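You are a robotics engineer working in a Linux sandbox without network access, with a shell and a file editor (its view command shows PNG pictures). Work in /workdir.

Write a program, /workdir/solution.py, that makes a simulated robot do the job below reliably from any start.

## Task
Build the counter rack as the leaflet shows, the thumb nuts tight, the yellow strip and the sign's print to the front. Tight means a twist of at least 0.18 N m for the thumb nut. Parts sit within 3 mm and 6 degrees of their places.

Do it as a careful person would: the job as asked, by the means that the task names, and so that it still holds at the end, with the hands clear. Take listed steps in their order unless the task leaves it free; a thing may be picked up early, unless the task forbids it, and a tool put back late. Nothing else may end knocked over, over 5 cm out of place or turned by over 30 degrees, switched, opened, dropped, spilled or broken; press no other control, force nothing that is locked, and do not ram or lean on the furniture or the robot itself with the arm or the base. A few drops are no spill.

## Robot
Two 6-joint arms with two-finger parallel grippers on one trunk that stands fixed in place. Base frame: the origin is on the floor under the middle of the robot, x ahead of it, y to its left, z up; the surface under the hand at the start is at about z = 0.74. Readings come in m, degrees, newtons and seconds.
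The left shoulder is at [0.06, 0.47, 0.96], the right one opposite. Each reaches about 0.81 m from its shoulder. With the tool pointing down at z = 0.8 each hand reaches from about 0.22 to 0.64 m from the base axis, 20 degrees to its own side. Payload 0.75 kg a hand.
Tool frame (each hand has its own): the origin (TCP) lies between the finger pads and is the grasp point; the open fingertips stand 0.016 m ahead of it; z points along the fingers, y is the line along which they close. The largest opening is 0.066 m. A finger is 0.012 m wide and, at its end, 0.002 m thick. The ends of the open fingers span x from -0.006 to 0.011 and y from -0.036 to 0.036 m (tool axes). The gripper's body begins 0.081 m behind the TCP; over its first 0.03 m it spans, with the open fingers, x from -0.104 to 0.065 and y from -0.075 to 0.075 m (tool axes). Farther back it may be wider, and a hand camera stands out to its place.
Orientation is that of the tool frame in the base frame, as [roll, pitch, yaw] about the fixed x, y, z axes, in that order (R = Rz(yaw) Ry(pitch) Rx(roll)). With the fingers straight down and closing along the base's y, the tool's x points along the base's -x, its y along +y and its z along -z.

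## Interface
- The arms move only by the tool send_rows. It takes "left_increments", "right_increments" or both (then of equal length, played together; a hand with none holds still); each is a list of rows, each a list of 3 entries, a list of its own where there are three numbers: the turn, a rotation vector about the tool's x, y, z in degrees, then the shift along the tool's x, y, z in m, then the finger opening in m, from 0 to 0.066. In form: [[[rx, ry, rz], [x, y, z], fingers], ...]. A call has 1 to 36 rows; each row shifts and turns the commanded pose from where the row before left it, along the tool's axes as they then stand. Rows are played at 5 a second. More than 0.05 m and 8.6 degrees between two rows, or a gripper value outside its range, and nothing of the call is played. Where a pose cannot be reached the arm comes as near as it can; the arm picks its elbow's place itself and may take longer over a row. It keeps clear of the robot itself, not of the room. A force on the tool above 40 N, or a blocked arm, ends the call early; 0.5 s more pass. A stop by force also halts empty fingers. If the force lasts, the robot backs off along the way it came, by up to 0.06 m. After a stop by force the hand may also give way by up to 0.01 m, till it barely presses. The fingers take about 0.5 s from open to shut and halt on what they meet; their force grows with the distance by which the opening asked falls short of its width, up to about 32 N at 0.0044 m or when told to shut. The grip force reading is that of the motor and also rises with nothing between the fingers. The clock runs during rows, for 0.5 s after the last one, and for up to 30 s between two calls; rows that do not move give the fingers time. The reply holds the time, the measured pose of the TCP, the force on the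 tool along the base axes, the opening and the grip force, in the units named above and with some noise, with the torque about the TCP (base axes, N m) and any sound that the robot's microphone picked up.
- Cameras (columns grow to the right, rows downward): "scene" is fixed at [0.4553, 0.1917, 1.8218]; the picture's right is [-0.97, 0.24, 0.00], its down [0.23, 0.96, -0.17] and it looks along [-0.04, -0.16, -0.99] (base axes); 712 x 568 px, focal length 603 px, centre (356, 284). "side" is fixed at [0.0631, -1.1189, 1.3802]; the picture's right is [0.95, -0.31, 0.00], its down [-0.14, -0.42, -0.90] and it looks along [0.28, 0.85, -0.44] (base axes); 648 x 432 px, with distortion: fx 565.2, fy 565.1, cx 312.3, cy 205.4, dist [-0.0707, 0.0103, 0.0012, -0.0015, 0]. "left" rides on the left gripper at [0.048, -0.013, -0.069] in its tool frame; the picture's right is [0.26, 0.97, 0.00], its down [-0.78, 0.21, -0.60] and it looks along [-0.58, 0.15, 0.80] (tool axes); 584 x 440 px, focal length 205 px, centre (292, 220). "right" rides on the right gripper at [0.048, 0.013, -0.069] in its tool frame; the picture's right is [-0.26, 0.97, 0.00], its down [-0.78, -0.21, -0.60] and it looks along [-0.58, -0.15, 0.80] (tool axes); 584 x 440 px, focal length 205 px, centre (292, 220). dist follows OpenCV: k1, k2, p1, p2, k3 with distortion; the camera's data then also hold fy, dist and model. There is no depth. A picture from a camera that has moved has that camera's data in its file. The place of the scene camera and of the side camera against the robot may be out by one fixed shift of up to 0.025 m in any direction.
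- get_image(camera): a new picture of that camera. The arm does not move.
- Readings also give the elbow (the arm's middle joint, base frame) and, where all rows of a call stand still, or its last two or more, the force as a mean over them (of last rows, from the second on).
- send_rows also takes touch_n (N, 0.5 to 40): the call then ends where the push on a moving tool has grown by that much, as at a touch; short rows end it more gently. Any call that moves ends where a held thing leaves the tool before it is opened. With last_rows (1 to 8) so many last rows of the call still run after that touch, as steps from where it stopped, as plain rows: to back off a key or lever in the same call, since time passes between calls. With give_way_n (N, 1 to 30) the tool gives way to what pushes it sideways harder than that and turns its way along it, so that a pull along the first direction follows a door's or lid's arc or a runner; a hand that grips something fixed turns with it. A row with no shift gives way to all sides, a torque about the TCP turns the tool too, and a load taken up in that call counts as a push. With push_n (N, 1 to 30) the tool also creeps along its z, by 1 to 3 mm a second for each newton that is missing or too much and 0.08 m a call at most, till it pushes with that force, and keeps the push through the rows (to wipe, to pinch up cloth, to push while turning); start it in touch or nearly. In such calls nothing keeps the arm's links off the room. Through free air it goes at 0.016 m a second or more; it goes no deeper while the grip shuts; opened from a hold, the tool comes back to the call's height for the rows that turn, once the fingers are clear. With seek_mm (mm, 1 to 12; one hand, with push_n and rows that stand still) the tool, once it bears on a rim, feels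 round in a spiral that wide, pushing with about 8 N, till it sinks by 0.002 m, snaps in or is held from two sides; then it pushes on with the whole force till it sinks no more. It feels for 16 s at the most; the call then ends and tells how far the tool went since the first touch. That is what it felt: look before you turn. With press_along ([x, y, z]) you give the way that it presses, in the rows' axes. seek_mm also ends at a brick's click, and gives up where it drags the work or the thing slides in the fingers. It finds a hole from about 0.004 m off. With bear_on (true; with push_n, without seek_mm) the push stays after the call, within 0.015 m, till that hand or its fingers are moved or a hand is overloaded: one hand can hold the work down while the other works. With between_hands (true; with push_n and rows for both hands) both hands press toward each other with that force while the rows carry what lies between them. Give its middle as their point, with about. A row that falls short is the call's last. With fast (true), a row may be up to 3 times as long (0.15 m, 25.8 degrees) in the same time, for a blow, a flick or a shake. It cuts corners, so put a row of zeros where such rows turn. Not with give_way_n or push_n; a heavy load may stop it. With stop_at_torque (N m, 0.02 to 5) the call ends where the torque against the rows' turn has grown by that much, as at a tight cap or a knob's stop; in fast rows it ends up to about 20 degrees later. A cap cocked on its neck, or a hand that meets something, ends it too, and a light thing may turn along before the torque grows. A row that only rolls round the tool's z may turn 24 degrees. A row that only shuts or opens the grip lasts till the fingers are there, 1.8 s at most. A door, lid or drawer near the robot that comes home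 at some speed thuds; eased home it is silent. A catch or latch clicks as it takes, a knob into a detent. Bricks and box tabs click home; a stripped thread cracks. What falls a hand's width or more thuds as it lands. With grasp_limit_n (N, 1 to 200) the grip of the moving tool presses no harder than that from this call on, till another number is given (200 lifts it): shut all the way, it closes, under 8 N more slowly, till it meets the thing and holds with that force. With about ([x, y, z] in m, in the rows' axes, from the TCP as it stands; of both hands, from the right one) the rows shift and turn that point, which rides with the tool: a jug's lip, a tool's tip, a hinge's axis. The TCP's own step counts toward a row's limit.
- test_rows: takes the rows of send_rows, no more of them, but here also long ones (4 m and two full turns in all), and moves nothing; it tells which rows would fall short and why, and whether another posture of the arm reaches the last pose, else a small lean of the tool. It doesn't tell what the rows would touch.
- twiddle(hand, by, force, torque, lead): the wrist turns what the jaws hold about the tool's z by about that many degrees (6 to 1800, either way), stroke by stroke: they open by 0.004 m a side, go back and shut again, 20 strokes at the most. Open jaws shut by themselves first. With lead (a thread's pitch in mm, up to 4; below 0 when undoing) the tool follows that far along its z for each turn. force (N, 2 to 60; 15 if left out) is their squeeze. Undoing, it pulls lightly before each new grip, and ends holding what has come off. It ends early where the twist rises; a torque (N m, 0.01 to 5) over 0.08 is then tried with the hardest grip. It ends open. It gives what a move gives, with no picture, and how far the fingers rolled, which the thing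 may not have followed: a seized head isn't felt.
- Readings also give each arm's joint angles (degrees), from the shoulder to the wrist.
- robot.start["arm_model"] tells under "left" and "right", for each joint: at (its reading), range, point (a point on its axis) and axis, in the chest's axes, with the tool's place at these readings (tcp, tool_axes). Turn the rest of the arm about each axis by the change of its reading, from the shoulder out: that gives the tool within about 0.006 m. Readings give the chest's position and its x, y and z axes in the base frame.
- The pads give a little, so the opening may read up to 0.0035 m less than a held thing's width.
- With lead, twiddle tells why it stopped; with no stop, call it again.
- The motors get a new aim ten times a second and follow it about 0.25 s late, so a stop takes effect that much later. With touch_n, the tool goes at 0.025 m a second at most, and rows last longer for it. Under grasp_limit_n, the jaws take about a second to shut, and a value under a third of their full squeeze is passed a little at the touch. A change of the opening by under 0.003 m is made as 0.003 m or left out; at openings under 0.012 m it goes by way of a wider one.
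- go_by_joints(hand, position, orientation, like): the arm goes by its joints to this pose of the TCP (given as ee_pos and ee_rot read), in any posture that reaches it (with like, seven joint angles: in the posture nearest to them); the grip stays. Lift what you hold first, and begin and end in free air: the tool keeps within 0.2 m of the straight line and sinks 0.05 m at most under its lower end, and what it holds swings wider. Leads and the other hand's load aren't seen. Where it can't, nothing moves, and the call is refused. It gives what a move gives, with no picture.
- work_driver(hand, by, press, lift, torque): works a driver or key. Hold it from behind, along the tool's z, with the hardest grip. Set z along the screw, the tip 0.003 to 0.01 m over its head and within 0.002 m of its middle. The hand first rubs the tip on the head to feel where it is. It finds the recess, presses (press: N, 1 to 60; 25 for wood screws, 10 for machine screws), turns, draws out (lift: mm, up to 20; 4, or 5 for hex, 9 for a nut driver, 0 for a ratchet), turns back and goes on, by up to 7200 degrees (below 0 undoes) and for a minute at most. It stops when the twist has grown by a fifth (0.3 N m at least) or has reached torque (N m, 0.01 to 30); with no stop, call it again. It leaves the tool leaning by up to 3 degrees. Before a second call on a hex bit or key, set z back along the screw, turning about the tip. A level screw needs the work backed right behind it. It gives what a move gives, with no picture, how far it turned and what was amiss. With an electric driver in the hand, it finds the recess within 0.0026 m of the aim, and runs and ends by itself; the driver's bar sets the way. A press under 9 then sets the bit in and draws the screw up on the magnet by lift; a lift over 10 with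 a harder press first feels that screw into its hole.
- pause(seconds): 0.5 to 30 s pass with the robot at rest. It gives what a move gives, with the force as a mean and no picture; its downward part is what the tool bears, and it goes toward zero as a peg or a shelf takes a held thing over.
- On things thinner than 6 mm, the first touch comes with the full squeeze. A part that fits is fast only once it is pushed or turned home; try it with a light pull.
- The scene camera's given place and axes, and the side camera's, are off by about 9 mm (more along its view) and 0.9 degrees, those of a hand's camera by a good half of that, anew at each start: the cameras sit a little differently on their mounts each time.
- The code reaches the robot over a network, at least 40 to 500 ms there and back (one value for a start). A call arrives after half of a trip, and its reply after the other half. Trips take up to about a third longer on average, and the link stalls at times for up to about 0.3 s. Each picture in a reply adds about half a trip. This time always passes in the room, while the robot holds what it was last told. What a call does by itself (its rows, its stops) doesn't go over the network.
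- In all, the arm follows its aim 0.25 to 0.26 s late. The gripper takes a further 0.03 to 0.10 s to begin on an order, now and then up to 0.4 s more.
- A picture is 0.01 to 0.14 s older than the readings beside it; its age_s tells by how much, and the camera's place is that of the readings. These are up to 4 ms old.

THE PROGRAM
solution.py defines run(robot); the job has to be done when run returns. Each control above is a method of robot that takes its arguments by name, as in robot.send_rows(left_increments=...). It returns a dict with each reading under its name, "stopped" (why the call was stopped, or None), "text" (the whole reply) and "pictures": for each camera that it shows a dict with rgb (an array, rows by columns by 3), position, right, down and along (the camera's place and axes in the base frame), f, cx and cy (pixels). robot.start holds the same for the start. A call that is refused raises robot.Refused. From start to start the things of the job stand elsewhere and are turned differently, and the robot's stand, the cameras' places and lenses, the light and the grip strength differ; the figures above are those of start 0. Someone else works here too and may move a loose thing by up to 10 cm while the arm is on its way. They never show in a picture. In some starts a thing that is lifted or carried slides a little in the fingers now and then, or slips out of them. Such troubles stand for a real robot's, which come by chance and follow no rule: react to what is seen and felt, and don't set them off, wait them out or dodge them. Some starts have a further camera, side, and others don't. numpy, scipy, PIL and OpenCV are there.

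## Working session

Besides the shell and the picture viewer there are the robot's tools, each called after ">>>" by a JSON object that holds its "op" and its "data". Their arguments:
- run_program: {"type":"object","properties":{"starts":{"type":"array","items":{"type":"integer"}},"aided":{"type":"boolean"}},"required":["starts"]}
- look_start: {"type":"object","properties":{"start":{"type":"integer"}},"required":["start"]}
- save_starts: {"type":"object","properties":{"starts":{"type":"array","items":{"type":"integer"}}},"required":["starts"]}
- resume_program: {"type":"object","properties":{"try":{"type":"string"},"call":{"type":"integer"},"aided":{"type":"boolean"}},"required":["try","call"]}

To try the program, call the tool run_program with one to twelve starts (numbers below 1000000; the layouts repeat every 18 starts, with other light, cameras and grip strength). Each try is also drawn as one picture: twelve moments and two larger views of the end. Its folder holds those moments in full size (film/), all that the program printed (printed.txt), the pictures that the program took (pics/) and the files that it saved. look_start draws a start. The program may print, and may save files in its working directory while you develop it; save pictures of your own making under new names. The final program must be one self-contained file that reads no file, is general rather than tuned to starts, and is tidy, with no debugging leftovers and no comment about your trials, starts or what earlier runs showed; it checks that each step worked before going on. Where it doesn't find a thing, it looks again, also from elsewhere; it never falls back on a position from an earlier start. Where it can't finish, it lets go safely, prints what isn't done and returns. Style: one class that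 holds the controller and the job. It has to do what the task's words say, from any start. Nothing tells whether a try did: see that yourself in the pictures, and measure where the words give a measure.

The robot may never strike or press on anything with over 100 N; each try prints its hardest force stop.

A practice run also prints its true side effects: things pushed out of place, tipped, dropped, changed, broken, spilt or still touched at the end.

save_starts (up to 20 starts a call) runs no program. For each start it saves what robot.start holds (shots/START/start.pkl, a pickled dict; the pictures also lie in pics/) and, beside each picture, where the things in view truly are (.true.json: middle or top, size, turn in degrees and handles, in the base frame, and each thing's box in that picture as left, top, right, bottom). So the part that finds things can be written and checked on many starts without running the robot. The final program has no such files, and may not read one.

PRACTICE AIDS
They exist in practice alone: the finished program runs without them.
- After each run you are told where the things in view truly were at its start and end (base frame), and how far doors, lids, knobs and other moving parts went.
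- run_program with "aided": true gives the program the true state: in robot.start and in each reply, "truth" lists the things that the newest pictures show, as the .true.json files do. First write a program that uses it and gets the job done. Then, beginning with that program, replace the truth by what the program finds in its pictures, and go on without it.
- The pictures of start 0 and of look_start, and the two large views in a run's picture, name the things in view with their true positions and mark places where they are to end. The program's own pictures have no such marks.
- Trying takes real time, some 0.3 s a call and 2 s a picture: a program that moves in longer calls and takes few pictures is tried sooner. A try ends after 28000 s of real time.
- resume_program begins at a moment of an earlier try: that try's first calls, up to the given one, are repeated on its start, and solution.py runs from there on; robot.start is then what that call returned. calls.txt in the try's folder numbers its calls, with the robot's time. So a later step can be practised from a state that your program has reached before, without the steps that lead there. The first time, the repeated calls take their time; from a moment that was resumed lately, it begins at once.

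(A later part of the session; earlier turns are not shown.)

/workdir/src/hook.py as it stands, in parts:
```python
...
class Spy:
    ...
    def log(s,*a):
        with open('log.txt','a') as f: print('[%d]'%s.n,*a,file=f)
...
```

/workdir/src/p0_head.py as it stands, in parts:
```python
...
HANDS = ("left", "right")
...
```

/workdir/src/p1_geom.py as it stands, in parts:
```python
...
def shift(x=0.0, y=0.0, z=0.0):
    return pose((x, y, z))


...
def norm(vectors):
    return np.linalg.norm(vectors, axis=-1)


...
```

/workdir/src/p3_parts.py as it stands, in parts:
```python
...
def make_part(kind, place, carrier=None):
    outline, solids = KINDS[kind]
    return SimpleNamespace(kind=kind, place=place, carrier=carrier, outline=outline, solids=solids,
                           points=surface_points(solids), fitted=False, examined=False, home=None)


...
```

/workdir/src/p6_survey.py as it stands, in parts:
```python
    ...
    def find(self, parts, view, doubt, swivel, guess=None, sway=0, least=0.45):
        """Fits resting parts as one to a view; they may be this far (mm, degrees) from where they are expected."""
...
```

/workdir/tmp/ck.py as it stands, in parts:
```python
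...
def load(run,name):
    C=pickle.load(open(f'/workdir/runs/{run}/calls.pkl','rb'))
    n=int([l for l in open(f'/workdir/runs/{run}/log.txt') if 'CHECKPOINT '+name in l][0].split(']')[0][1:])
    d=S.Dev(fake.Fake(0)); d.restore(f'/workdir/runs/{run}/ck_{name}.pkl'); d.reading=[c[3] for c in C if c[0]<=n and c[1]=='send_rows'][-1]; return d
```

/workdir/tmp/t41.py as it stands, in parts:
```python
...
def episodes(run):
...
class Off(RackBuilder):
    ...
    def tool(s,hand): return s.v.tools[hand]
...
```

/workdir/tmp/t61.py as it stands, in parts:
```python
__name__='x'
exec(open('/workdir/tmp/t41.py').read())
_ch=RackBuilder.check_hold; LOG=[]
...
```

```bash
cd /workdir/tmp; cat > t64.py <<'E'
import glob,pickle,sys,re,numpy as np
for run in sorted(glob.glob('/workdir/runs/%s_start*'%sys.argv[1])):
    C=pickle.load(open(run+'/calls.pkl','rb')); last={}; shut=[]; out=[]
    steps=[(int(m[1]),m[2]) for m in re.finditer(r'\[(\d+)\] ===== (.*?) t ',open(run+'/log.txt').read())]
    for n,call,kw,r in C:
        for h in('left','right'):
            if h+'_gripper_force' in r and r[h+'_gripper_force']>8: shut.append((n,np.array(r[h+'_ee_pos'])))
        T=r.get('truth') or []
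        for t in T:
            k=t.get('id') or t['name']; c=np.array(t['centre'])
            if k in('thumb nut','rack post'): continue
            if k in last and np.linalg.norm(c-last[k][1])>.015 and not any(m>=last[k][0] and min(np.linalg.norm(p-c),np.linalg.norm(p-last[k][1]))<.15 for m,p in shut):
                out.append((k,last[k][0],n,[s for m,s in steps if m<=n][-1],(c-last[k][1]).round(3).tolist()))
            last[k]=(n,c)
    f=re.findall(r"\[(\d+)\] FAULT (?:a|the) nut isn't where",open(run+'/log.txt').read())
    if out or f: print(run[14:],out,'nut',f)
E
python3 t64.py '0[23][934]' | cut -c1-250
```

```text
024_start10 [('rack base', 61, 62, 'the base', [0.071, -0.001, 0.0])] nut []
029_start20 [('wire guard', 191, 192, 'the guard', [-0.14, -0.009, -0.954])] nut []
029_start31 [('rack base', 86, 87, 'the base', [0.06, -0.007, 0.0])] nut []
033_start20 [] nut ['55']
033_start26 [] nut ['29']
033_start27 [] nut ['605']
033_start36 [] nut ['78']
034_start35 [] nut ['289']
034_start39 [('top pan', 252, 253, 'the top pan', [0.016, 0.098, 0.0])] nut []
034_start41 [('top pan', 266, 267, 'the top pan', [0.004, 0.061, 0.0])] nut []
034_start46 [('wire guard', 126, 127, 'the guard', [-0.033, 0.006, -0.026])] nut []
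```

```bash
cd /workdir/runs; grep -h SURVEY 03[34]*/log.txt | sed 's/.*edge \([0-9.]*\) leaflet \[\([0-9.]*\).*/\1 \2/' | awk '{printf "%.3f\n", $2-$1}' | sort | uniq -c | paste -s; for d in 03[34]*; do awk '/=====/{if(n)printf "%d ",n; n=0} /regrip/{n++} /CHECKPOINT nut/{}' $d/log.txt; done; echo; for d in 03[34]*; do awk '/CHECKPOINT nut/{printf "%s/%s/%d ",a,b,k; k=0} /  twist/{a=b;b=$3;k++}' $d/log.txt; done | fold -w 200; cd ../tmp; cat > t65.py <<'E'
__name__='x'
exec(open('/workdir/tmp/t41.py').read())
for run in sorted(os.path.basename(f) for f in glob.glob('/workdir/runs/034_start*')):
    for ep in episodes(run):
        if ep['kind']!='pan': continue
        for v in (ep['before'],ep['views'][0]):
            s=Off(); s.v=v; s.parts=[make_part(k,p.copy()) for k,p in v.parts]; s.base,s.pan=s.parts[:2]; s.arms={h:SimpleNamespace(held=None,hold=None) for h in HANDS}
            if v.hold['left']: s.pan.place=v.tool@v.hold['left'][1]
            P=s.find([s.pan],v,3,2).place; out=[]
            for dx in (0,-.06,-.03,.03,.06,.1):
                f=s.find([s.pan],v,2,1,P@shift(dx),least=0); out.append('%.2f/%.1f'%(f.share,norm(f.doubt[:2]).max()*1e3))
            print(run[4:],v.n,*out)
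E
python3 t65.py
```

```text
      2 0.408	     10 0.412	     49 0.416	     69 0.420	      1 0.421	      7 0.424	      4 0.428
9 9 9 9 9 9 9 9 9 9 9 9 9 9 9 9 9 9 9 9 9 9 9 9 9 9 9 9 9 9 9 9 9 9 9 9 9 9 9 9 9 9 9 9 9 9 9 9 9 9 9 9 
0.40/0.41/5 0.34/0.43/5 0.40/0.45/7 0.37/0.42/4 0.37/0.39/6 0.41/0.49/3 0.40/0.47/9 0.35/0.39/5 0.39/0.47/5 0.36/0.43/4 0.37/0.39/9 0.37/0.46/5 0.35/0.40/2 0.42/0.45/4 0.36/0.46/9 0.36/0.45/4 0.45/0.4
5/3 0.41/0.52/8 0.36/0.40/5 0.37/0.46/9 0.38/0.47/4 0.37/0.41/8 0.41/0.44/8 0.40/0.39/7 0.28/0.35/10 0.29/0.29/11 0.34/0.42/5 0.29/0.35/16 0.41/0.35/7 0.39/0.36/8 0.40/0.39/8 0.36/0.41/7 0.40/0.50/4 0
.38/0.41/4 0.35/0.40/11 0.35/0.40/3 0.31/0.49/7 0.41/0.40/4 0.32/0.42/5 0.37/0.43/10 0.38/0.43/4 0.40/0.42/6 0.36/0.47/8 0.42/0.45/4 0.31/0.44/3 0.43/0.45/5 0.36/0.49/4 0.36/0.39/4 0.37/0.46/4 0.41/0.
48/6 0.42/0.49/4 0.36/0.45/5 start20 315 0.76/0.4 0.43/0.9 0.51/1.3 0.56/0.6 0.53/0.9 0.41/0.8
start20 321 0.58/2.5 0.47/1.7 0.49/2.5 0.46/1.2 0.30/0.9 0.13/2.7
start26 333 0.90/0.2 0.35/0.5 0.43/0.4 0.56/0.4 0.55/0.5 0.53/0.9
start26 340 0.65/0.2 0.38/0.4 0.42/0.6 0.59/0.9 0.67/0.9 0.61/0.8
start35 243 0.82/0.4 0.47/0.9 0.57/0.9 0.57/0.6 0.59/0.9 0.40/0.8
start35 250 0.51/0.5 0.42/1.5 0.68/1.8 0.55/0.4 0.46/0.4 0.34/1.0
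start39 269 0.89/0.1 0.38/0.4 0.43/0.4 0.57/0.4 0.54/0.5 0.55/0.5
start39 275 0.69/0.3 0.44/0.4 0.53/0.6 0.63/0.6 0.75/0.5 0.61/0.5
start40 237 0.71/0.2 0.56/0.7 0.65/2.0 0.55/0.5 0.46/0.4 0.37/0.7
start40 242 0.71/1.6 0.50/1.3 0.60/1.6 0.58/0.7 0.40/0.4 0.32/0.8
start41 281 0.70/0.5 0.52/0.7 0.63/1.0 0.49/0.5 0.56/0.8 0.42/0.6
start41 286 0.69/0.3 0.34/1.0 0.54/1.1 0.60/1.0 0.60/0.4 0.40/0.6
start42 253 0.77/0.2 0.57/0.7 0.68/0.8 0.62/0.6 0.47/0.3 0.36/0.4
start42 259 0.80/0.3 0.59/0.9 0.69/1.5 0.70/0.4 0.42/0.3 0.34/0.5
start45 245 0.79/0.2 0.57/0.7 0.68/1.1 0.61/0.5 0.51/0.4 0.37/0.3
start45 251 0.75/0.4 0.55/1.0 0.65/1.9 0.63/0.6 0.53/0.8 0.43/0.7
start48 251 0.78/0.5 0.47/0.9 0.58/0.8 0.55/0.6 0.50/0.9 0.40/0.6
start48 258 0.73/1.9 0.55/1.5 0.60/2.1 0.63/0.9 0.44/1.2 0.32/1.1
```

```bash
cd /workdir/src; ls -la; wc -l p*.py hook.py; cat mk.sh; cat xa.py
```

```text
total 232
drwxr-xr-x  2 agent agent  4096 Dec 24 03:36 .
drwxr-xr-x 10 agent agent  4096 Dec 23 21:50 ..
-rw-r--r--  1 agent agent    69 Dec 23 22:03 an1.py
-rw-r--r--  1 agent agent  2533 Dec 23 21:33 f1.py
-rw-r--r--  1 agent agent  2036 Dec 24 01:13 fake.py
-rw-r--r--  1 agent agent  9221 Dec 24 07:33 hook.py
-rw-r--r--  1 agent agent  5748 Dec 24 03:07 lib.py
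-rwxr-xr-x  1 agent agent   183 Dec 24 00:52 mk.sh
-rw-r--r--  1 agent agent  1514 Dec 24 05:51 p0_head.py
-rw-r--r--  1 agent agent  4315 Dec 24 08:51 p1_geom.py
-rw-r--r--  1 agent agent 12773 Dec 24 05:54 p2_vision.py
-rw-r--r--  1 agent agent 14156 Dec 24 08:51 p3_parts.py
-rw-r--r--  1 agent agent  9559 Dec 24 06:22 p3b_survey.py
-rw-r--r--  1 agent agent  3941 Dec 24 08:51 p4_styles.py
-rw-r--r--  1 agent agent 21839 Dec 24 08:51 p5_control.py
-rw-r--r--  1 agent agent  9518 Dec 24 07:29 p6_survey.py
-rw-r--r--  1 agent agent 15498 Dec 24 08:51 p7_hands.py
-rw-r--r--  1 agent agent 21856 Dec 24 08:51 p8_job.py
-rw-r--r--  1 agent agent    49 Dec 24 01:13 p9_tail.py
-rw-r--r--  1 agent agent  2375 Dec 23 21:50 x1.py
-rw-r--r--  1 agent agent  1679 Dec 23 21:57 x2.py
-rw-r--r--  1 agent agent  2348 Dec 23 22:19 x3.py
-rw-r--r--  1 agent agent  2368 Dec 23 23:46 x4.py
-rw-r--r--  1 agent agent  2404 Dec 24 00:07 x5.py
-rw-r--r--  1 agent agent  2002 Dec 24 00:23 x6.py
-rw-r--r--  1 agent agent  1475 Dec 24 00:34 x7.py
-rw-r--r--  1 agent agent  1377 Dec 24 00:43 x8.py
-rw-r--r--  1 agent agent  1017 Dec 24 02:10 x9.py
-rw-r--r--  1 agent agent    29 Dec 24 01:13 xa.py
-rw-r--r--  1 agent agent   167 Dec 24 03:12 xb.py
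-rw-r--r--  1 agent agent  1722 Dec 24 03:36 xc.py
    45 p0_head.py
   127 p1_geom.py
   263 p2_vision.py
   283 p3_parts.py
   187 p3b_survey.py
    67 p4_styles.py
   391 p5_control.py
   176 p6_survey.py
   281 p7_hands.py
   401 p8_job.py
     4 p9_tail.py
   139 hook.py
  2364 total
#!/bin/bash
# mk.sh experiment.py : builds a development solution.py
cd /workdir/src; cat p[0-8]*_*.py hook.py $1 > ../solution.py; python3 -m py_compile ../solution.py && echo built
def experiment(s): s.build()
```

```bash
cd /workdir/src; cat p7_hands.py
```

```text
    # ---------------------------------------------------------------- handling

    def stance(self, hand, places, grip, opening, rise, ignore, limit=np.inf):
        """Of the places that a part may have, the best one for this grip, with its cost.

        The hand has to be clear of other things there and able to rise, with a margin unless it holds the part.
        """
        tools, best, margin = places @ grip, (limit, None), 0 if self.arms[hand].held else 3 * MM
        leans = np.arccos(np.clip(-tools[:, 2, 2], -1, 1)) / (30 * DEG) + 4 * np.abs(tools[:, 2, 1])
        for index in np.argsort(leans, kind="stable"):
            if leans[index] >= min(best[0], 2.4):
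                break
            q = backward(hand, tools[index])
            lifted = [shift(z=z) @ tools[index] for z in (0, rise / 2, rise)]
            cost = leans[index] + 0.3 * (q[5] / np.pi) ** 2 + 0.3 * q[3] ** 2 + stretch(hand, lifted[-1])
            if cost < best[0] and all(reachable(hand, tool, REACH + 3 * MM - margin) for tool in lifted):
                lifted += [self.raised(hand, tools[index], tools[index][2, 3] + z) for z in (0.06, 0.12)]
                gaps = self.clearances(hand, lifted, opening, [OTHER[hand], *ignore], loaded=False)
                cost += 30 * np.maximum(0, 0.015 - gaps).sum()
                if gaps.min() > margin - MM and cost < best[0]:
                    best = cost, places[index]
        return best if best[1] is not None else (np.inf, None)

    def choose_grip(self, hands, part, seats, rise, grips=None):
        """The hand and the grip that suit both the part's place and one of the seats, or None."""
        style, best = STYLES[part.kind], SimpleNamespace(cost=np.inf, hand=None)
        takes = (flat_side_up(part.place) if style.spins is ROUND else part.place) @ style.takes
        if not seats:
            return None
        puts = np.concatenate([seat @ style.spins for seat in seats])
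        options = [(cost, np.arccos(np.clip(-(takes @ grip)[:, 2, 2].min(), -1, 1)) / (30 * DEG),
                    np.arccos(np.clip(-(puts @ grip)[:, 2, 2].min(), -1, 1)) / (30 * DEG), grip)
                   for cost, grip in grips or style.grips]
        for cost, least_take, least_put, grip in sorted(options, key=lambda option: sum(option[:3])):
            for hand in hands:
                if cost + least_take + least_put >= best.cost or max(least_take, least_put) > 2.4:
                    break
                taking, take = self.stance(hand, takes, grip, style.opening, style.lift, [part],
                                           best.cost - cost - least_put)
                if take is not None:
                    putting, put = self.stance(hand, puts, grip, style.opening, rise, [part], best.cost - cost - taking)
                    if put is not None:
                        best = SimpleNamespace(cost=cost + taking + putting, hand=hand, grip=grip, seat=put,
                                               take=inverse(part.place) @ take)
        return best if best.hand else None

    def close_in(self, hand, tool, height):
        """Settles at a height above a pose and comes straight down to it."""
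        self.move(hand, shift(z=height) @ tool)
        self.settle(hand, shift(z=height) @ tool, across=MM)
        self.move(hand, tool, 0.04)

    def reach_for(self, hand, part, grip):
        """Brings the open fingers round a part, after a look at it from just above."""
        style, tool = STYLES[part.kind], part.place @ grip
        self.make_room(hand, tool[:3, 3])
        self.travel(hand, self.raised(hand, tool, tool[2, 3] + style.hover), style.opening)
        self.pinpoint(part, self.look(hand))
        self.close_in(hand, part.place @ grip, 0.012)

    def pinpoint(self, part, view):
        """Measures a part that is about to be gripped. The guard's shiny wire is measured along with its stand."""
        doubt, swivel, least = 3.5, 0 if STYLES[part.kind].spins is ROUND and part.place[2, 2] > 0.9 else 2, 0.45
        if part is self.guard and part.carrier and self.sight(self.with_load(part.carrier), view, doubt, swivel).seen:
            doubt, swivel, least = 0.4, 0.4, 0.3
        found = self.find([part], view, doubt, swivel, sway=2.5 * (part is self.guard), least=least)
        if not found.seen:
            self.forget(part)
            raise RuntimeError("the %s isn't where it was" % part.kind)
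        part.place = found.place

    def check_grip(self, hand, part):
        if not 0.2 < self.opening(hand) / STYLES[part.kind].width < 1 + 0.005 / STYLES[part.kind].width:
            self.arms[hand].held = None
            self.forget(part)
            raise RuntimeError("the fingers don't hold the %s" % part.kind)

    def pick(self, part, choice):
        """Takes a part with the chosen grip, lifts it and checks how it sits in the fingers."""
        hand, arm = choice.hand, self.arms[choice.hand]
        self.reach_for(hand, part, choice.take @ choice.grip)
        pinch = choice.grip @ pose(PINCH)
        offset = to_twist(inverse(self.tool(hand) @ pose(PINCH)) @ part.place @ choice.take @ pinch)
        self.set_grip(hand, 0)
        self.check_grip(hand, part)
        # The pads centre the part and turn it into their plane; only the guard's wire may stay rolled.
        offset *= ALONG_PADS + np.eye(6)[3] * (part is self.guard)
        arm.hold = arm.grasp = pose(PINCH) @ from_twist(offset) @ inverse(pinch)
        home = part.place @ choice.take if STYLES[part.kind].spins is ROUND else part.place
        part.home = part.carrier, inverse(part.carrier.place) @ home if part.carrier else home
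        arm.held, part.carrier = part, None
        self.rise(hand, STYLES[part.kind].lift, 0.05)
        self.check_grip(hand, part)
        self.check_hold(hand, self.look(hand))

    def forget(self, part):
        """Notes that a part, and what it stood on, have to be looked for."""
        part.examined = (part.carrier or part).examined = False
        if part.kind == "nut":
            self.parts = without(self.parts, [part])

    def lose_part(self, hand):
        part, self.arms[hand].held = self.arms[hand].held, None
        if part is not None:
            self.forget(part)

    def fit_held(self, view, guess, basis, second, rack_doubt):
        """Fits the held part to its hand's view, and to the watcher's if there is one."""
        part = self.arms[view.hand].held
        targets = [target(view, part.outline, guess, np.pad(basis, ((0, 0), (0, 12 if second else 0))),
                          self.others(view.hand, [part]))]
        if second:
            depth = np.r_[0.01 * apply(inverse(guess), second.camera[:3, 3]), 0, 0, 0][:, None]
            slack = combined(adjoint(guess, self.watched.place) @ self.watched.doubt, depth,
                             spread(guess, guess, 0.3, 0.2))
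            targets.append(target(second, part.outline, guess, np.hstack([basis, rack_doubt, slack]),
                                  self.others(second.hand, [part])))
        found = locate(*targets)
        found.grasp = inverse(view.tool) @ guess @ from_twist(basis @ (found.state[:6] * ALONG_PADS))
        return found

    def check_hold(self, hand, view, second=None, rack_doubt=None):
        """Measures how the held part sits in the fingers, in the hand's own view and perhaps the watcher's too.

        It is taken to be where it was gripped unless it has plainly slid along the pads. As far as the second
        view shows the rack to stand elsewhere, within its doubt, that goes into the hold as well.
        """
        arm, part, fits = self.arms[hand], self.arms[hand].held, []
        for slide, looseness in SLIDES:
            guess = view.tool @ pose(-slide * view.tool[2, :3] * ALONG_PADS[:3]) @ arm.grasp
            play = spread(guess, view.tool @ pose(PINCH), *STYLES[part.kind].play)
            fits.append(self.fit_held(view, guess, play * looseness, second, rack_doubt))
            if fits[0].share > 0.85:
                break
        found, best = fits[0], max(fits, key=lambda option: option.merit)
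        if best.merit > 1.25 * found.merit and best.share > 0.5:
            found, arm.grasp = best, best.grasp
        if found.count >= 15 and found.share >= 0.35:
            arm.hold = inverse(view.tool) @ found.place
            if second:
                arm.hold = arm.hold @ from_twist(rack_doubt @ found.state[6:12])
        part.place = self.tool(hand) @ arm.hold

    def above_seat(self, hand, seat, height):
        """The tool's pose that has the held part this far above where it enters its seat."""
        arm = self.arms[hand]
        return shift(z=STYLES[arm.held.kind].entry + height) @ seat @ inverse(arm.hold)

    def watching_pose(self, hand, rack, seat):
        """A pose of the other hand from which its camera sees the held part go onto its seat, or None."""
        part = self.arms[hand].held
        entry, feet = STYLES[part.kind].entry, STYLES[part.kind].feet
        marks = np.vstack([apply(seat, feet + (entry + z) * UP) for z in (0.004, 0.4 * part.points[:, 2].max())])
        around = apply(rack[0].place, [(*socket, PLATE) for socket in SOCKETS] if part is self.pan else PLATE * UP)
        self.reserved = [solid for z in (-entry, 0.04) for solid in arm_solids(hand, self.above_seat(hand, seat, z))]
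        try:
            return self.vantage(OTHER[hand], marks, 0.27 if part is self.pan else 0.2, 0, 40, [part, hand], 0, around)
        except RuntimeError:
            return None
        finally:
            self.reserved = []

    def bring_over(self, hand, rack, seat):
        """Carries the held part over its seat, with the other hand posted to watch if there is a place for it.

        The watcher goes first and measures the bare rack, unless it would then stand in the way.
        """
        self.watcher, self.watched, lookout = OTHER[hand], None, self.watching_pose(hand, rack, seat)
        low = self.above_seat(hand, seat, 0.01)
        high = self.raised(hand, low, low[2, 3] + (0.04 if self.arms[hand].held is self.sign else 0.02))
        if lookout is None:
            return self.travel(hand, high)
        self.reserved = arm_solids(self.watcher, lookout)
        in_the_way = self.best_route(hand, high, self.opening(hand), [self.watcher])[0] > 0.005
        self.reserved = []
        if in_the_way:
            self.travel(hand, high)
        self.travel(self.watcher, lookout, OPEN, other_stays=in_the_way)
        self.watched = self.find(rack, self.look(self.watcher, (5, 1.2)), 4, 1.5)
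        if self.watched.gone:
            raise RuntimeError("the rack isn't where it was")
        if not self.watched.seen:
            self.watched = None
        if not in_the_way:
            self.travel(hand, high, other_stays=True)

    def watch(self, rack):
        """A view from the watching hand, with its camera set where it truly is against the rack."""
        view = self.look(self.watcher, (0.3, 0.1))
        reference = self.find(rack, view, 1, 0.3, self.watched.place)
        if reference.seen:
            self.watched = reference
        view.camera, view.bare = inverse(reference.change) @ view.camera, reference.gone
        return view

    def measure(self, hand, rack):
        """Updates where the rack is and how the held part sits in the fingers, from one or both cameras."""
        arm, view = self.arms[hand], self.look(hand)
        found = self.sight(rack, view, self.rack_doubt, self.rack_doubt / 4)
        self.rack_doubt = min(np.hypot(0.8, norm(found.doubt[:2]).max() / MM), 4)
        second = None if self.watched is None else self.watch(rack)
        if not found.seen and (second is None or second.bare):
            raise RuntimeError("the rack isn't where it was")
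        held = view.tool @ arm.grasp
        doubt = combined(adjoint(held, found.place) @ found.doubt, spread(held, held, (1, 0.5, 1), 0.2))
        self.check_hold(hand, view, second, doubt)

    def miss(self, part, seat):
        """How far a part's feet are beside and above their places, and how far it is tilted."""
        feet, local = STYLES[part.kind].feet, inverse(seat) @ part.place
        offsets = apply(local, feet) - feet
        return norm(offsets[:, :2]).max(), offsets[:, 2].max(), tilt_of(local)

    def lower(self, hand, depths, slack):
        """Lowers the tool to one depth after another, till a step leaves it behind by more than the slack."""
        start, top, behind = self.planned(hand), self.tool(hand)[2, 3], 0
        for depth in depths:
            self.move(hand, shift(z=top - depth - start[2, 3]) @ start, 0.03, rest=2)
            before, behind = behind, self.tool(hand)[2, 3] - top + depth
            if behind > max(before + 0.0024, slack):
                break

    def insert(self, hand, rack, local):
        """Lowers the held part onto its seat, which is given in the frame of the rack's first part.

        If the part stays up on a rim, it is lifted and tried a little to one side.
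        """
        arm, part = self.arms[hand], self.arms[hand].held
        style, self.rack_doubt = STYLES[part.kind], 4
        self.bring_over(hand, rack, rack[0].place @ local)
        for aside in SLOT_SEARCH if part is self.sign else SEARCH:
            seat = shift(*aside) @ local
            self.measure(hand, rack)
            for _ in range(4):
                over = self.above_seat(hand, rack[0].place @ seat, 0.005)
                self.move(hand, over, 0.05)
                self.settle(hand, over, arm.hold[:3, 3], angle=0.5 * DEG)
                self.measure(hand, rack)
                beside, _, tilt = self.miss(part, rack[0].place @ seat)
                if beside < 1.1 * MM and tilt < 1.5 * DEG:
                    break
            start = self.planned(hand)
            self.lower(hand, (0.008, 0.012, 0.016, style.entry + 0.007), 0.0045)
            self.measure(hand, rack)
            beside, above, tilt = self.miss(part, rack[0].place @ local)
            if above < style.entry / 2 and beside < style.width / 2 + 3 * MM and tilt < 4.5 * DEG:
                return
            self.move(hand, self.raised(hand, start, start[2, 3] + 0.008), 0.05)
        raise RuntimeError("the %s doesn't go into its place" % part.kind)

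    def let_go(self, hand, rise=0.05):
        arm = self.arms[hand]
        self.relax(hand)
        part, arm.held = arm.held, None
        part.place = self.tool(hand) @ arm.hold
        self.set_grip(hand, STYLES[part.kind].opening)
        if rise:
            self.rise(hand, rise)

    def set_down(self, hand, seat):
        """Puts the held part down on a flat spot."""
        arm, part = self.arms[hand], self.arms[hand].held
        tool = seat @ inverse(arm.hold)
        self.make_room(hand, seat[:3, 3])
        self.travel(hand, self.raised(hand, tool, tool[2, 3] + 0.03))
        self.check_hold(hand, self.look(hand))
        self.move(hand, shift(z=0.012) @ seat @ inverse(arm.hold))
        self.move(hand, shift(z=-0.005) @ seat @ inverse(arm.hold), 0.03, rest=2)
        self.let_go(hand)
        part.place, part.examined = seat, False

    def put_back(self, hand):
        """Returns the held part to where it was taken from."""
        part = self.arms[hand].held
        carrier, local = part.home
        if carrier is None:
            return self.set_down(hand, local)
        self.insert(hand, [carrier], local)
        self.let_go(hand)
        part.place, part.carrier = carrier.place @ local, carrier
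```

```bash
cd /workdir/src; cat p8_job.py
```

```text
    # ---------------------------------------------------------------- placing the base

    def socket_grips(self, hand, places):
        """The best grips on each socket of the base, with the tool's poses as far as it can follow the places."""
        for socket in SOCKETS:
            options = []
            for yaw, lean in grid(np.arange(0, 360, 30) * DEG, np.array([0, 12, -12, 24, -24, 36, -36, 48, -48]) * DEG):
                grip = gripping((*socket, SOCKET_GRIP), yaw, lean)
                tools = list(takewhile(lambda tool: reachable(hand, shift(z=0.025) @ tool, REACH - 0.005),
                                       (place @ grip for place in places)))
                if len(tools) > 1 and self.clearances(hand, tools[:1], SOCKET_OPENING, [OTHER[hand]]) > 3 * MM:
                    gaps = self.clearances(hand, tools, SOCKET_OPENING, [self.base, OTHER[hand]])
                    rolls = np.abs(np.diff([backward(hand, tool)[5] for tool in tools[:1] + tools]))
                    count = int(np.cumprod((gaps > 0.006) & (rolls < 1)).sum())
                    merit = 30 * min(gaps[:max(count, 1)].min(), 0.02) - abs(lean) - stretch(hand, tools[0])
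                    options.append(SimpleNamespace(socket=socket, grip=grip, tools=tools[:count], merit=merit))
            yield from sorted(options, key=lambda option: -len(option.tools) - 4 * option.merit)[:8]

    def choose_sockets(self, places):
        """How many of the places the base can be taken through, and by which grips: with both hands, else with one."""
        grips, best = {hand: list(self.socket_grips(hand, places)) for hand in HANDS}, (1, 0, {})
        for left, right in product(*grips.values()):
            if left.socket[0] != right.socket[0] and min(len(left.tools), len(right.tools)) >= best[0]:
                apart = [a[1, 3] > b[1, 3] + 0.05 and distances(
                    np.vstack([apply(a, BODY_POINTS), forearm_points("left", a)]), arm_solids("right", b)).min() > 0.02
                    for a, b in zip(left.tools, right.tools)]
                merit = left.merit + right.merit + 0.3 * (left.socket[1] != right.socket[1])
                best = max(best, (int(np.cumprod(apart).sum()), merit, {"left": left, "right": right}),
                           key=lambda option: option[:2])
        if best[0] < 2:
            best = max([best] + [(min(len(grip.tools), 8), grip.merit, {hand: grip})
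                                 for hand in HANDS for grip in grips[hand]], key=lambda option: option[:2])
        return best[0], best[2]

    def slide_base(self, route):
        """Takes the base by its sockets as far along a route as one grip allows; tells whether it could.

        Two hands lift it a little, so that its feet don't catch on the table's edge.
        """
        places = [level(self.base.place, TABLE)] + [lying_at(state) for state in route]
        count, grips = self.choose_sockets(places)
        if count < 2:
            return False
        paths, lift = {}, shift(z=0.014 if len(grips) > 1 else 0)
        for k, (hand, choice) in enumerate(grips.items()):
            self.travel(hand, self.raised(hand, choice.tools[0], choice.tools[0][2, 3] + 0.06), SOCKET_OPENING,
                        other_stays=k > 0)
            if not self.sight([self.base], self.look(hand), 7, 3).seen:
                raise RuntimeError("the base isn't where it was")
            self.close_in(hand, pose((self.base.place @ choice.grip)[:3, 3], choice.tools[0][:3, :3]), 0.022)
        self.send({hand: self.rows_still(hand, 2, 0) for hand in grips})
        if min(map(self.opening, grips)) < SOCKET_RADIUS:
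            raise RuntimeError("the fingers don't hold the base")
        for hand, choice in grips.items():
            self.relax(hand)
            error = lift @ pose((self.tool(hand) - choice.tools[0])[:3, 3])
            paths[hand] = [self.arms[hand].goal] + [backward(hand, error @ tool) for tool in choice.tools[:count]]
        self.follow(paths, 0.05, rest=2)
        self.follow({hand: self.straight(hand, inverse(lift) @ self.planned(hand)) for hand in grips}, 0.02, rest=2)
        self.shift_parts(self.with_load(self.base), places[count - 1] @ inverse(self.base.place))
        for hand in grips:
            self.relax(hand)
        self.send({hand: self.rows_still(hand, 2, SOCKET_OPENING) for hand in grips})
        for hand in reversed(grips):
            self.rise(hand, 0.05)
            self.park(hand, other_stays=True)
        return True

    def place_base(self):
        """Slides and turns the base until it faces the robot with all its studs in reach."""
        for _ in range(6):
            self.examine(self.base)
            route = base_route(self.base.place, without(self.parts, self.with_load(self.base)), self.table_edge)
            if not route or not self.slide_base(route):
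                break
            self.survey()
        self.examine(self.base)
        if abs(wrap(heading(self.base.place[:3, 0]) - FACING)) > 20 * DEG:
            raise RuntimeError("the base doesn't come to face the front")
        for hand, socket in zip(STUD_HANDS, SOCKETS):
            self.stud_seat(hand, self.base.place @ shift(*socket, SEAT + POST_SHOULDER))

    # ---------------------------------------------------------------- fitting the parts

    def holder(self, kind):
        return next((hand for hand, arm in self.arms.items() if arm.held and arm.held.kind == kind), None)

    def mount(self, part, rack, local):
        """Takes a part to its seat on the rack, lets go of it and checks that it stands there."""
        style, hand = STYLES[part.kind], self.holder(part.kind)
        if hand is None:
            self.examine(part.carrier or part)
            if part is self.sign:
                self.examine(part)
            choice = self.choose_grip(HANDS, part, [rack[0].place @ local], style.entry + 0.012)
            if choice is None:
                raise RuntimeError("there is no grip for the %s" % part.kind)
            self.pick(part, choice)
            hand = choice.hand
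        arm = self.arms[hand]
        seat = self.stance(hand, rack[0].place @ local @ style.spins, inverse(arm.hold), style.opening,
                           style.entry + 0.006, [part])[1]
        if seat is None:
            self.put_back(hand)
            raise RuntimeError("the %s can't be brought to its place as it is held" % part.kind)
        local = inverse(rack[0].place) @ seat
        self.insert(hand, rack, local)
        self.let_go(hand)
        part.carrier = self.base
        self.check_seated(hand, part, rack, local)

    def check_seated(self, hand, part, rack, local):
        """Checks that a part which this hand has let go stands on its seat, and not where the hand left it."""
        if self.watched is None:
            self.watcher, self.watched = hand, self.find(rack, self.look(hand), 2, 0.5)
        view, seat = self.watch(rack), rack[0].place @ local
        seated, left = (locate(target(view, part.outline, guess, spread(guess, guess, 1, (2, 2, 0.5)),
                                      self.others(view.hand, [part]))) for guess in (seat, part.place))
        found = left if left.merit > 1.15 * seated.merit else seated
        if found.share < 0.35:
            self.forget(part)
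            raise RuntimeError("the %s isn't seen in its place" % part.kind)
        part.place = found.place
        _, above, tilt = self.miss(part, seat)
        if above > 5 * MM or tilt > (8 if part is self.sign else 5) * DEG:
            raise RuntimeError("the %s doesn't stand straight in its place" % part.kind)
        part.place, part.fitted = seat, True

    def loose(self, kind):
        """The parts of a kind that aren't fitted yet: first one that is held, then from left to right."""
        return sorted((part for part in self.of_kind(kind) if not part.fitted),
                      key=lambda part: (all(arm.held is not part for arm in self.arms.values()),
                                        part.carrier is not self.base, -part.place[1, 3]))

    def fit_guard(self):
        self.mount(self.guard, [self.base], shift(0, PEGS[0][1], SEAT))

    def fit_post(self, socket):
        self.mount(self.loose("post")[0], [self.base], shift(*socket, SEAT))

    def fit_pan(self):
        posts = self.of_kind("post")
        studs = np.array([apply(inverse(self.base.place) @ post.place, (0, 0, POST_TOP)) for post in posts])
        self.mount(self.pan, [self.base] + posts, shift(*studs[:, :2].mean(0), SEAT + POST_SHOULDER))

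    def fit_sign(self):
        self.mount(self.sign, [self.pan] + self.of_kind("nut"), shift(0, SLOT_Y, PAN_FLOOR))

    # ---------------------------------------------------------------- the thumb nuts

    def stud_seat(self, hand, hole):
        """The pose of a nut that has just slipped onto the stud in a hole, tilted as little as the hand's reach demands."""
        foot = hole[:3, 3] + (POST_TOP - POST_SHOULDER - STYLES["nut"].entry) * UP
        for tilt in range(0, 10):
            seat = pointing(hand, foot, 0, tilt * DEG) @ turn(0, np.pi)
            if reachable(hand, shift(z=0.012) @ seat @ turn(2, np.pi) @ NUT_GRIP, REACH - 0.003):
                return seat
        raise RuntimeError("a stud is out of reach")

    def handy(self, hands, nut, place, rack=(), lean=0):
        """Whether one of these hands can take a nut at this place at this lean, even with the rack built."""
        style, gone, limit = STYLES["nut"], [nut] + self.loose("post") * (lean == 0), 1.3 if lean == 0 else 2.4
        self.reserved = list(rack)
        found = any(self.stance(hand, flat_side_up(place) @ ROUND, nut_grip(side * lean), style.opening, 0.045, gone,
                                limit)[1] is not None for hand in hands for side in {1, -1 if lean else 1})
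        self.reserved = []
        return found

    def free_spots(self, nut):
        """Spots in the fitted pan and on the table with room for a nut and the fingers round it."""
        spots = self.table_spots[distances(self.table_spots, footprints(without(self.parts, [nut])), 1) > 0.045]
        if self.pan.fitted:
            inside = apply(self.pan.place, grid((-0.04, -0.02, 0, 0.02, 0.04), (-0.05, -0.02), [PAN_FLOOR]))
            nuts = solids_of(without(self.of_kind("nut"), [nut]))
            spots = np.vstack([inside[distances(inside, nuts, 1) > 0.035], spots])
        return spots

    def move_nut(self, hands, nut, rack=()):
        """Stands a nut where it is handy for one of these hands, or else takes it a step towards that."""
        spots = [spot for spot in self.free_spots(nut) if distances(spot[None], rack)[0] > 0.03]
        for takers, attitude, lean in ((hands, 0, 0), (HANDS, 0, 0), (HANDS, 90, 45), (HANDS, 180, 135)):
            seats = [place for spot in spots for place in resting_poses(spot, NUT_RADIUS, NUT_HEIGHT)
                     if abs(tilt_of(place) - attitude * DEG) < DEG and self.handy(takers, nut, place, rack, lean)]
            choice = self.choose_grip(HANDS, nut, seats, 0.012)
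            if choice:
                self.pick(nut, choice)
                return self.set_down(choice.hand, choice.seat)
        raise RuntimeError("there is no grip for a nut")

    def sort_nuts(self):
        """Stands up the nuts that have fallen over, and takes those away that the rack would overshadow."""
        route = base_route(self.base.place, without(self.parts, [self.base] + self.of_kind("nut")), self.table_edge)
        rack = moved(lying_at(route[-1]) if route else self.base.place,
                     [box((0, 0, 0.08), (HALF_LENGTH + 0.01, HALF_DEPTH + 0.01, 0.08))])
        if self.holder("nut"):
            self.put_back(self.holder("nut"))
        if len(self.of_kind("nut")) < 4:
            raise RuntimeError("a nut isn't found")
        for nut in self.of_kind("nut"):
            for _ in range(5):
                self.examine_nut(nut)
                if tilt_of(nut.place) < 8 * DEG and self.handy(HANDS, nut, nut.place, rack):
                    break
                self.move_nut(HANDS, nut, rack)

    def fetch_nut(self, hand, seat):
        """Gets an upright nut into a hand from above; rights it or hands it on by way of a free spot if need be."""
        holder = self.holder("nut")
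        if holder == hand and tilt_of(self.arms[hand].hold @ NUT_GRIP) < 8 * DEG:
            return None
        if holder:
            self.put_back(holder)
        if not self.loose("nut"):
            raise RuntimeError("no nut is found")
        nut = min(self.loose("nut"), key=lambda part: norm(part.place[:3, 3] - SHOULDER[hand]))
        for _ in range(5):
            self.examine_nut(nut)
            choice = self.choose_grip([hand], nut, [seat], 0.01, [(0, NUT_GRIP)])
            if choice and tilt_of(nut.place) < 8 * DEG:
                return self.pick(nut, choice)
            self.move_nut([hand], nut)
        raise RuntimeError("the nut doesn't come to stand upright")

    def regrip(self, hand, nut):
        """Lets go of the nut on its stud, rolls the wrist back, grips again and presses down lightly."""
        arm = self.arms[hand]
        arm.goal, arm.way = self.joints(hand), np.zeros(6)
        rows = self.rows_along({hand: [self.aim_for(hand, arm.goal)]})[hand] + self.rows_still(hand, 1)
        rows += self.rows_still(hand, 1, STYLES["nut"].opening)
        self.send({hand: rows + self.rows_roll(hand, -STROKE / 2 - arm.goal[5], 23.5 * DEG) + self.rows_still(hand, 1)})
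        tool = forward(hand, np.r_[backward(hand, nut.place @ NUT_GRIP)[:5], -STROKE / 2])
        self.settle(hand, tool, PINCH * UP, 1.8 * MM, 1.5 * DEG)
        rows = self.rows_still(hand, 2, 0) + self.rows_along({hand: [self.pressing_aim(hand, -4 * UP)]})[hand]
        self.send({hand: rows + self.rows_still(hand, 1)})
        self.check_grip(hand, nut)

    def twist(self, hand):
        return self.reading[hand + "_wrist_torque"] @ -self.tool(hand)[:3, 2]

    def draw_tight(self, hand):
        """Turns the gripped nut on in small steps; tells whether the twist has reached its due.

        Fingers that begin to slide show as a twist that rises no more, which will do if it is high enough.
        """
        twists = [0.0]
        for step in range(26):
            angle = (5 if twists[-1] > TIGHT else 8) * DEG
            self.send({hand: self.rows_roll(hand, angle, 4.1 * DEG) + self.rows_still(hand, 1)})
            twists.append(self.twist(hand))
            if np.mean(twists[-2:]) > TIGHT + 0.08 or (step > 8 and np.mean(twists[-6:]) > TIGHT):
                return True
            if step > 8 and max(twists[-3:]) < TIGHT / 2:
                break
        return False

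    def tighten(self, hand, nut):
        """Runs the nut down its stud stroke by stroke and tightens it."""
        floor = self.pan.place[2, 3] + PAN_FLOOR
        for _ in range(15):
            self.regrip(hand, nut)
            free = self.send({hand: self.rows_roll(hand, STROKE, 12 * DEG)}, stop_at_torque=0.1)
            nut.place = shift(z=-min(PITCH * STROKE / (2 * np.pi), nut.place[2, 3] - floor)) @ nut.place
            if not free:
                self.regrip(hand, nut)
                if self.draw_tight(hand):
                    return
        self.forget(nut)
        raise RuntimeError("the nut turns without drawing tight")

    def look_past(self, hand, top):
        """A view of a stud's top from above, with the held nut drawn back as far as that takes."""
        arm = self.arms[hand]
        for back in np.arange(0, 0.04, 0.003):
            tool = top @ inverse(arm.hold) @ shift(-back)
            tool = self.raised(hand, tool, tool[2, 3] + 0.058)
            if not hidden(top[None, :3, 3], apply(tool, LENS), moved(tool @ arm.hold, NUT_SOLIDS), 0.007)[0]:
                break
        self.travel(hand, tool)
        return self.look(hand)

    def dip(self, hand, top, depths):
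        """Lowers the held nut onto a stud's top and beyond; gives the pose at which it comes to rest."""
        arm = self.arms[hand]
        over = shift(z=0.005) @ top @ inverse(arm.hold)
        self.move(hand, over, 0.05)
        self.settle(hand, over, arm.hold[:3, 3], across=0.5 * MM)
        self.lower(hand, 0.005 + np.array(depths), 0.003)
        return self.tool(hand) @ arm.hold

    def sight_stud(self, view, socket, height=None):
        """Where the top of the stud in a hole of the pan is; its height may be known from touching it."""
        if not self.sight([self.pan], view, 3, 1).seen:
            raise RuntimeError("the top pan isn't where it was")
        x, y, z = apply(self.pan.place, (*socket, POST_TOP - POST_SHOULDER))
        return find_stud(view, np.array([x, y, height or z]))

    def slip_on(self, hand, socket, top):
        """Slips the held nut over a stud; gives where the stud's top is.

        A first touch with the nut's rim tells the level at which the nut would only lie on the stud.
        """
        arm, view = self.arms[hand], self.look_past(hand, top)
        self.check_hold(hand, view)
        top = pose(self.sight_stud(view, socket), top[:3, :3])
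        rim = 0.007 * arm.hold[1, :3]
        height = apply(self.dip(hand, top @ pose(rim), (0.005, 0.009)), -rim)[2]
        if abs(height - top[2, 3]) > 0.005:
            raise RuntimeError("the nut doesn't meet the stud")
        for aside in 0.65 * np.array(SEARCH):
            self.move(hand, shift(z=0.008) @ self.tool(hand), 0.05)
            view, depth = self.look_past(hand, top), arm.hold[2, 3]
            self.check_hold(hand, view)
            arm.hold[2, 3], top[:3, 3] = depth, self.sight_stud(view, socket, height)
            if 2.2 * MM < height - self.dip(hand, shift(*aside) @ top, [0.007])[2, 3] < 6 * MM:
                return top
        raise RuntimeError("the nut doesn't slip onto the stud")

    def start_nut(self, hand, socket, seat):
        """Puts a nut on a stud and leaves the open fingers round it."""
        arm, entry = self.arms[hand], shift(z=STYLES["nut"].entry)
        self.fetch_nut(hand, seat)
        nut = arm.held
        seat = self.stance(hand, seat @ ROUND, inverse(arm.hold), STYLES["nut"].opening, 0.008, [nut])[1]
        if seat is None:
            self.put_back(hand)
            raise RuntimeError("the nut can't be brought to its stud as it is held")
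        self.make_room(hand, seat[:3, 3])
        seat = inverse(entry) @ self.slip_on(hand, socket, entry @ seat)
        self.let_go(hand, 0)
        nut.place, nut.carrier = shift(*(NUT_HEAD * (UP - seat[:3, 2]))) @ seat, self.base
        self.move(hand, nut.place @ NUT_GRIP, 0.03)
        view = self.look(hand)
        if not any(self.find([nut], view, 1.5, 0, guess).seen for guess in (level(seat), seat)):
            self.forget(nut)
            raise RuntimeError("the nut doesn't stay on the stud")
        return nut

    def fit_nut(self, hand, socket):
        """Puts a nut on a stud, unless one sits there from before, and screws it down."""
        seat = self.stud_seat(hand, self.pan.place @ shift(*socket))
        nut = next((part for part in self.loose("nut") if part is not self.arms[hand].held
                    and norm((part.place - seat)[:2, 3]) < 0.008 and part.place[2, 3] > self.pan.place[2, 3]), None)
        if nut is None:
            nut = self.start_nut(hand, socket, seat)
        else:
            seat = self.stance(hand, seat @ ROUND, NUT_GRIP, STYLES["nut"].opening, 0.008, [nut])[1]
            if seat is None:
                raise RuntimeError("the nut can't be turned on its stud")
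            nut.place = pose(nut.place[:3, 3], seat[:3, :3])
            self.reach_for(hand, nut, NUT_GRIP)
            nut.carrier = self.base
        self.tighten(hand, nut)
        self.relax(hand)
        self.set_grip(hand, STYLES["nut"].opening)
        self.rise(hand, 0.05)
        nut.place, nut.fitted = self.pan.place @ shift(*socket, PAN_FLOOR), True

    # ---------------------------------------------------------------- the job

    def recover(self):
        """Draws both hands up from whatever they are at, and looks at the table anew."""
        for hand, arm in self.arms.items():
            self.relax(hand)
            if arm.held is None and arm.grip == 0:
                self.set_grip(hand, min(OPEN, self.opening(hand) + 0.02))
            if self.tool(hand)[2, 3] < 1:
                self.rise(hand, 0.05)
        if self.scene_fix is not None:
            self.survey()

    def attempt(self, name, step):
        """Does a step, with a fresh look at the table after each fault; tells whether it worked."""
        for tries in range(5):
            try:
                if tries:
                    self.recover()
                step()
                return True
            except (RuntimeError, self.robot.Refused) as fault:
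                print("%s: %s" % (name, fault))
        return False

    def steps(self):
        return ([("finding the parts", self.get_bearings), ("sorting the nuts", self.sort_nuts),
                 ("the base", self.place_base), ("the guard", self.fit_guard)]
                + [("post %d" % (k + 1), partial(self.fit_post, socket)) for k, socket in enumerate(SOCKETS)]
                + [("the top pan", self.fit_pan)]
                + [("nut %d" % (k + 1), partial(self.fit_nut, *stud)) for k, stud in enumerate(zip(STUD_HANDS, SOCKETS))]
                + [("the sign", self.fit_sign)])

    def withdraw(self):
        for hand, arm in self.arms.items():
            if arm.held:
                self.put_back(hand)
            self.park(hand)

    def build(self):
        undone = list(dropwhile(lambda step: self.attempt(*step), self.steps()))
        self.attempt("clearing the hands", self.withdraw)
        print("Not done: " + ", ".join(name for name, _ in undone) if undone else "The rack is built.")
```

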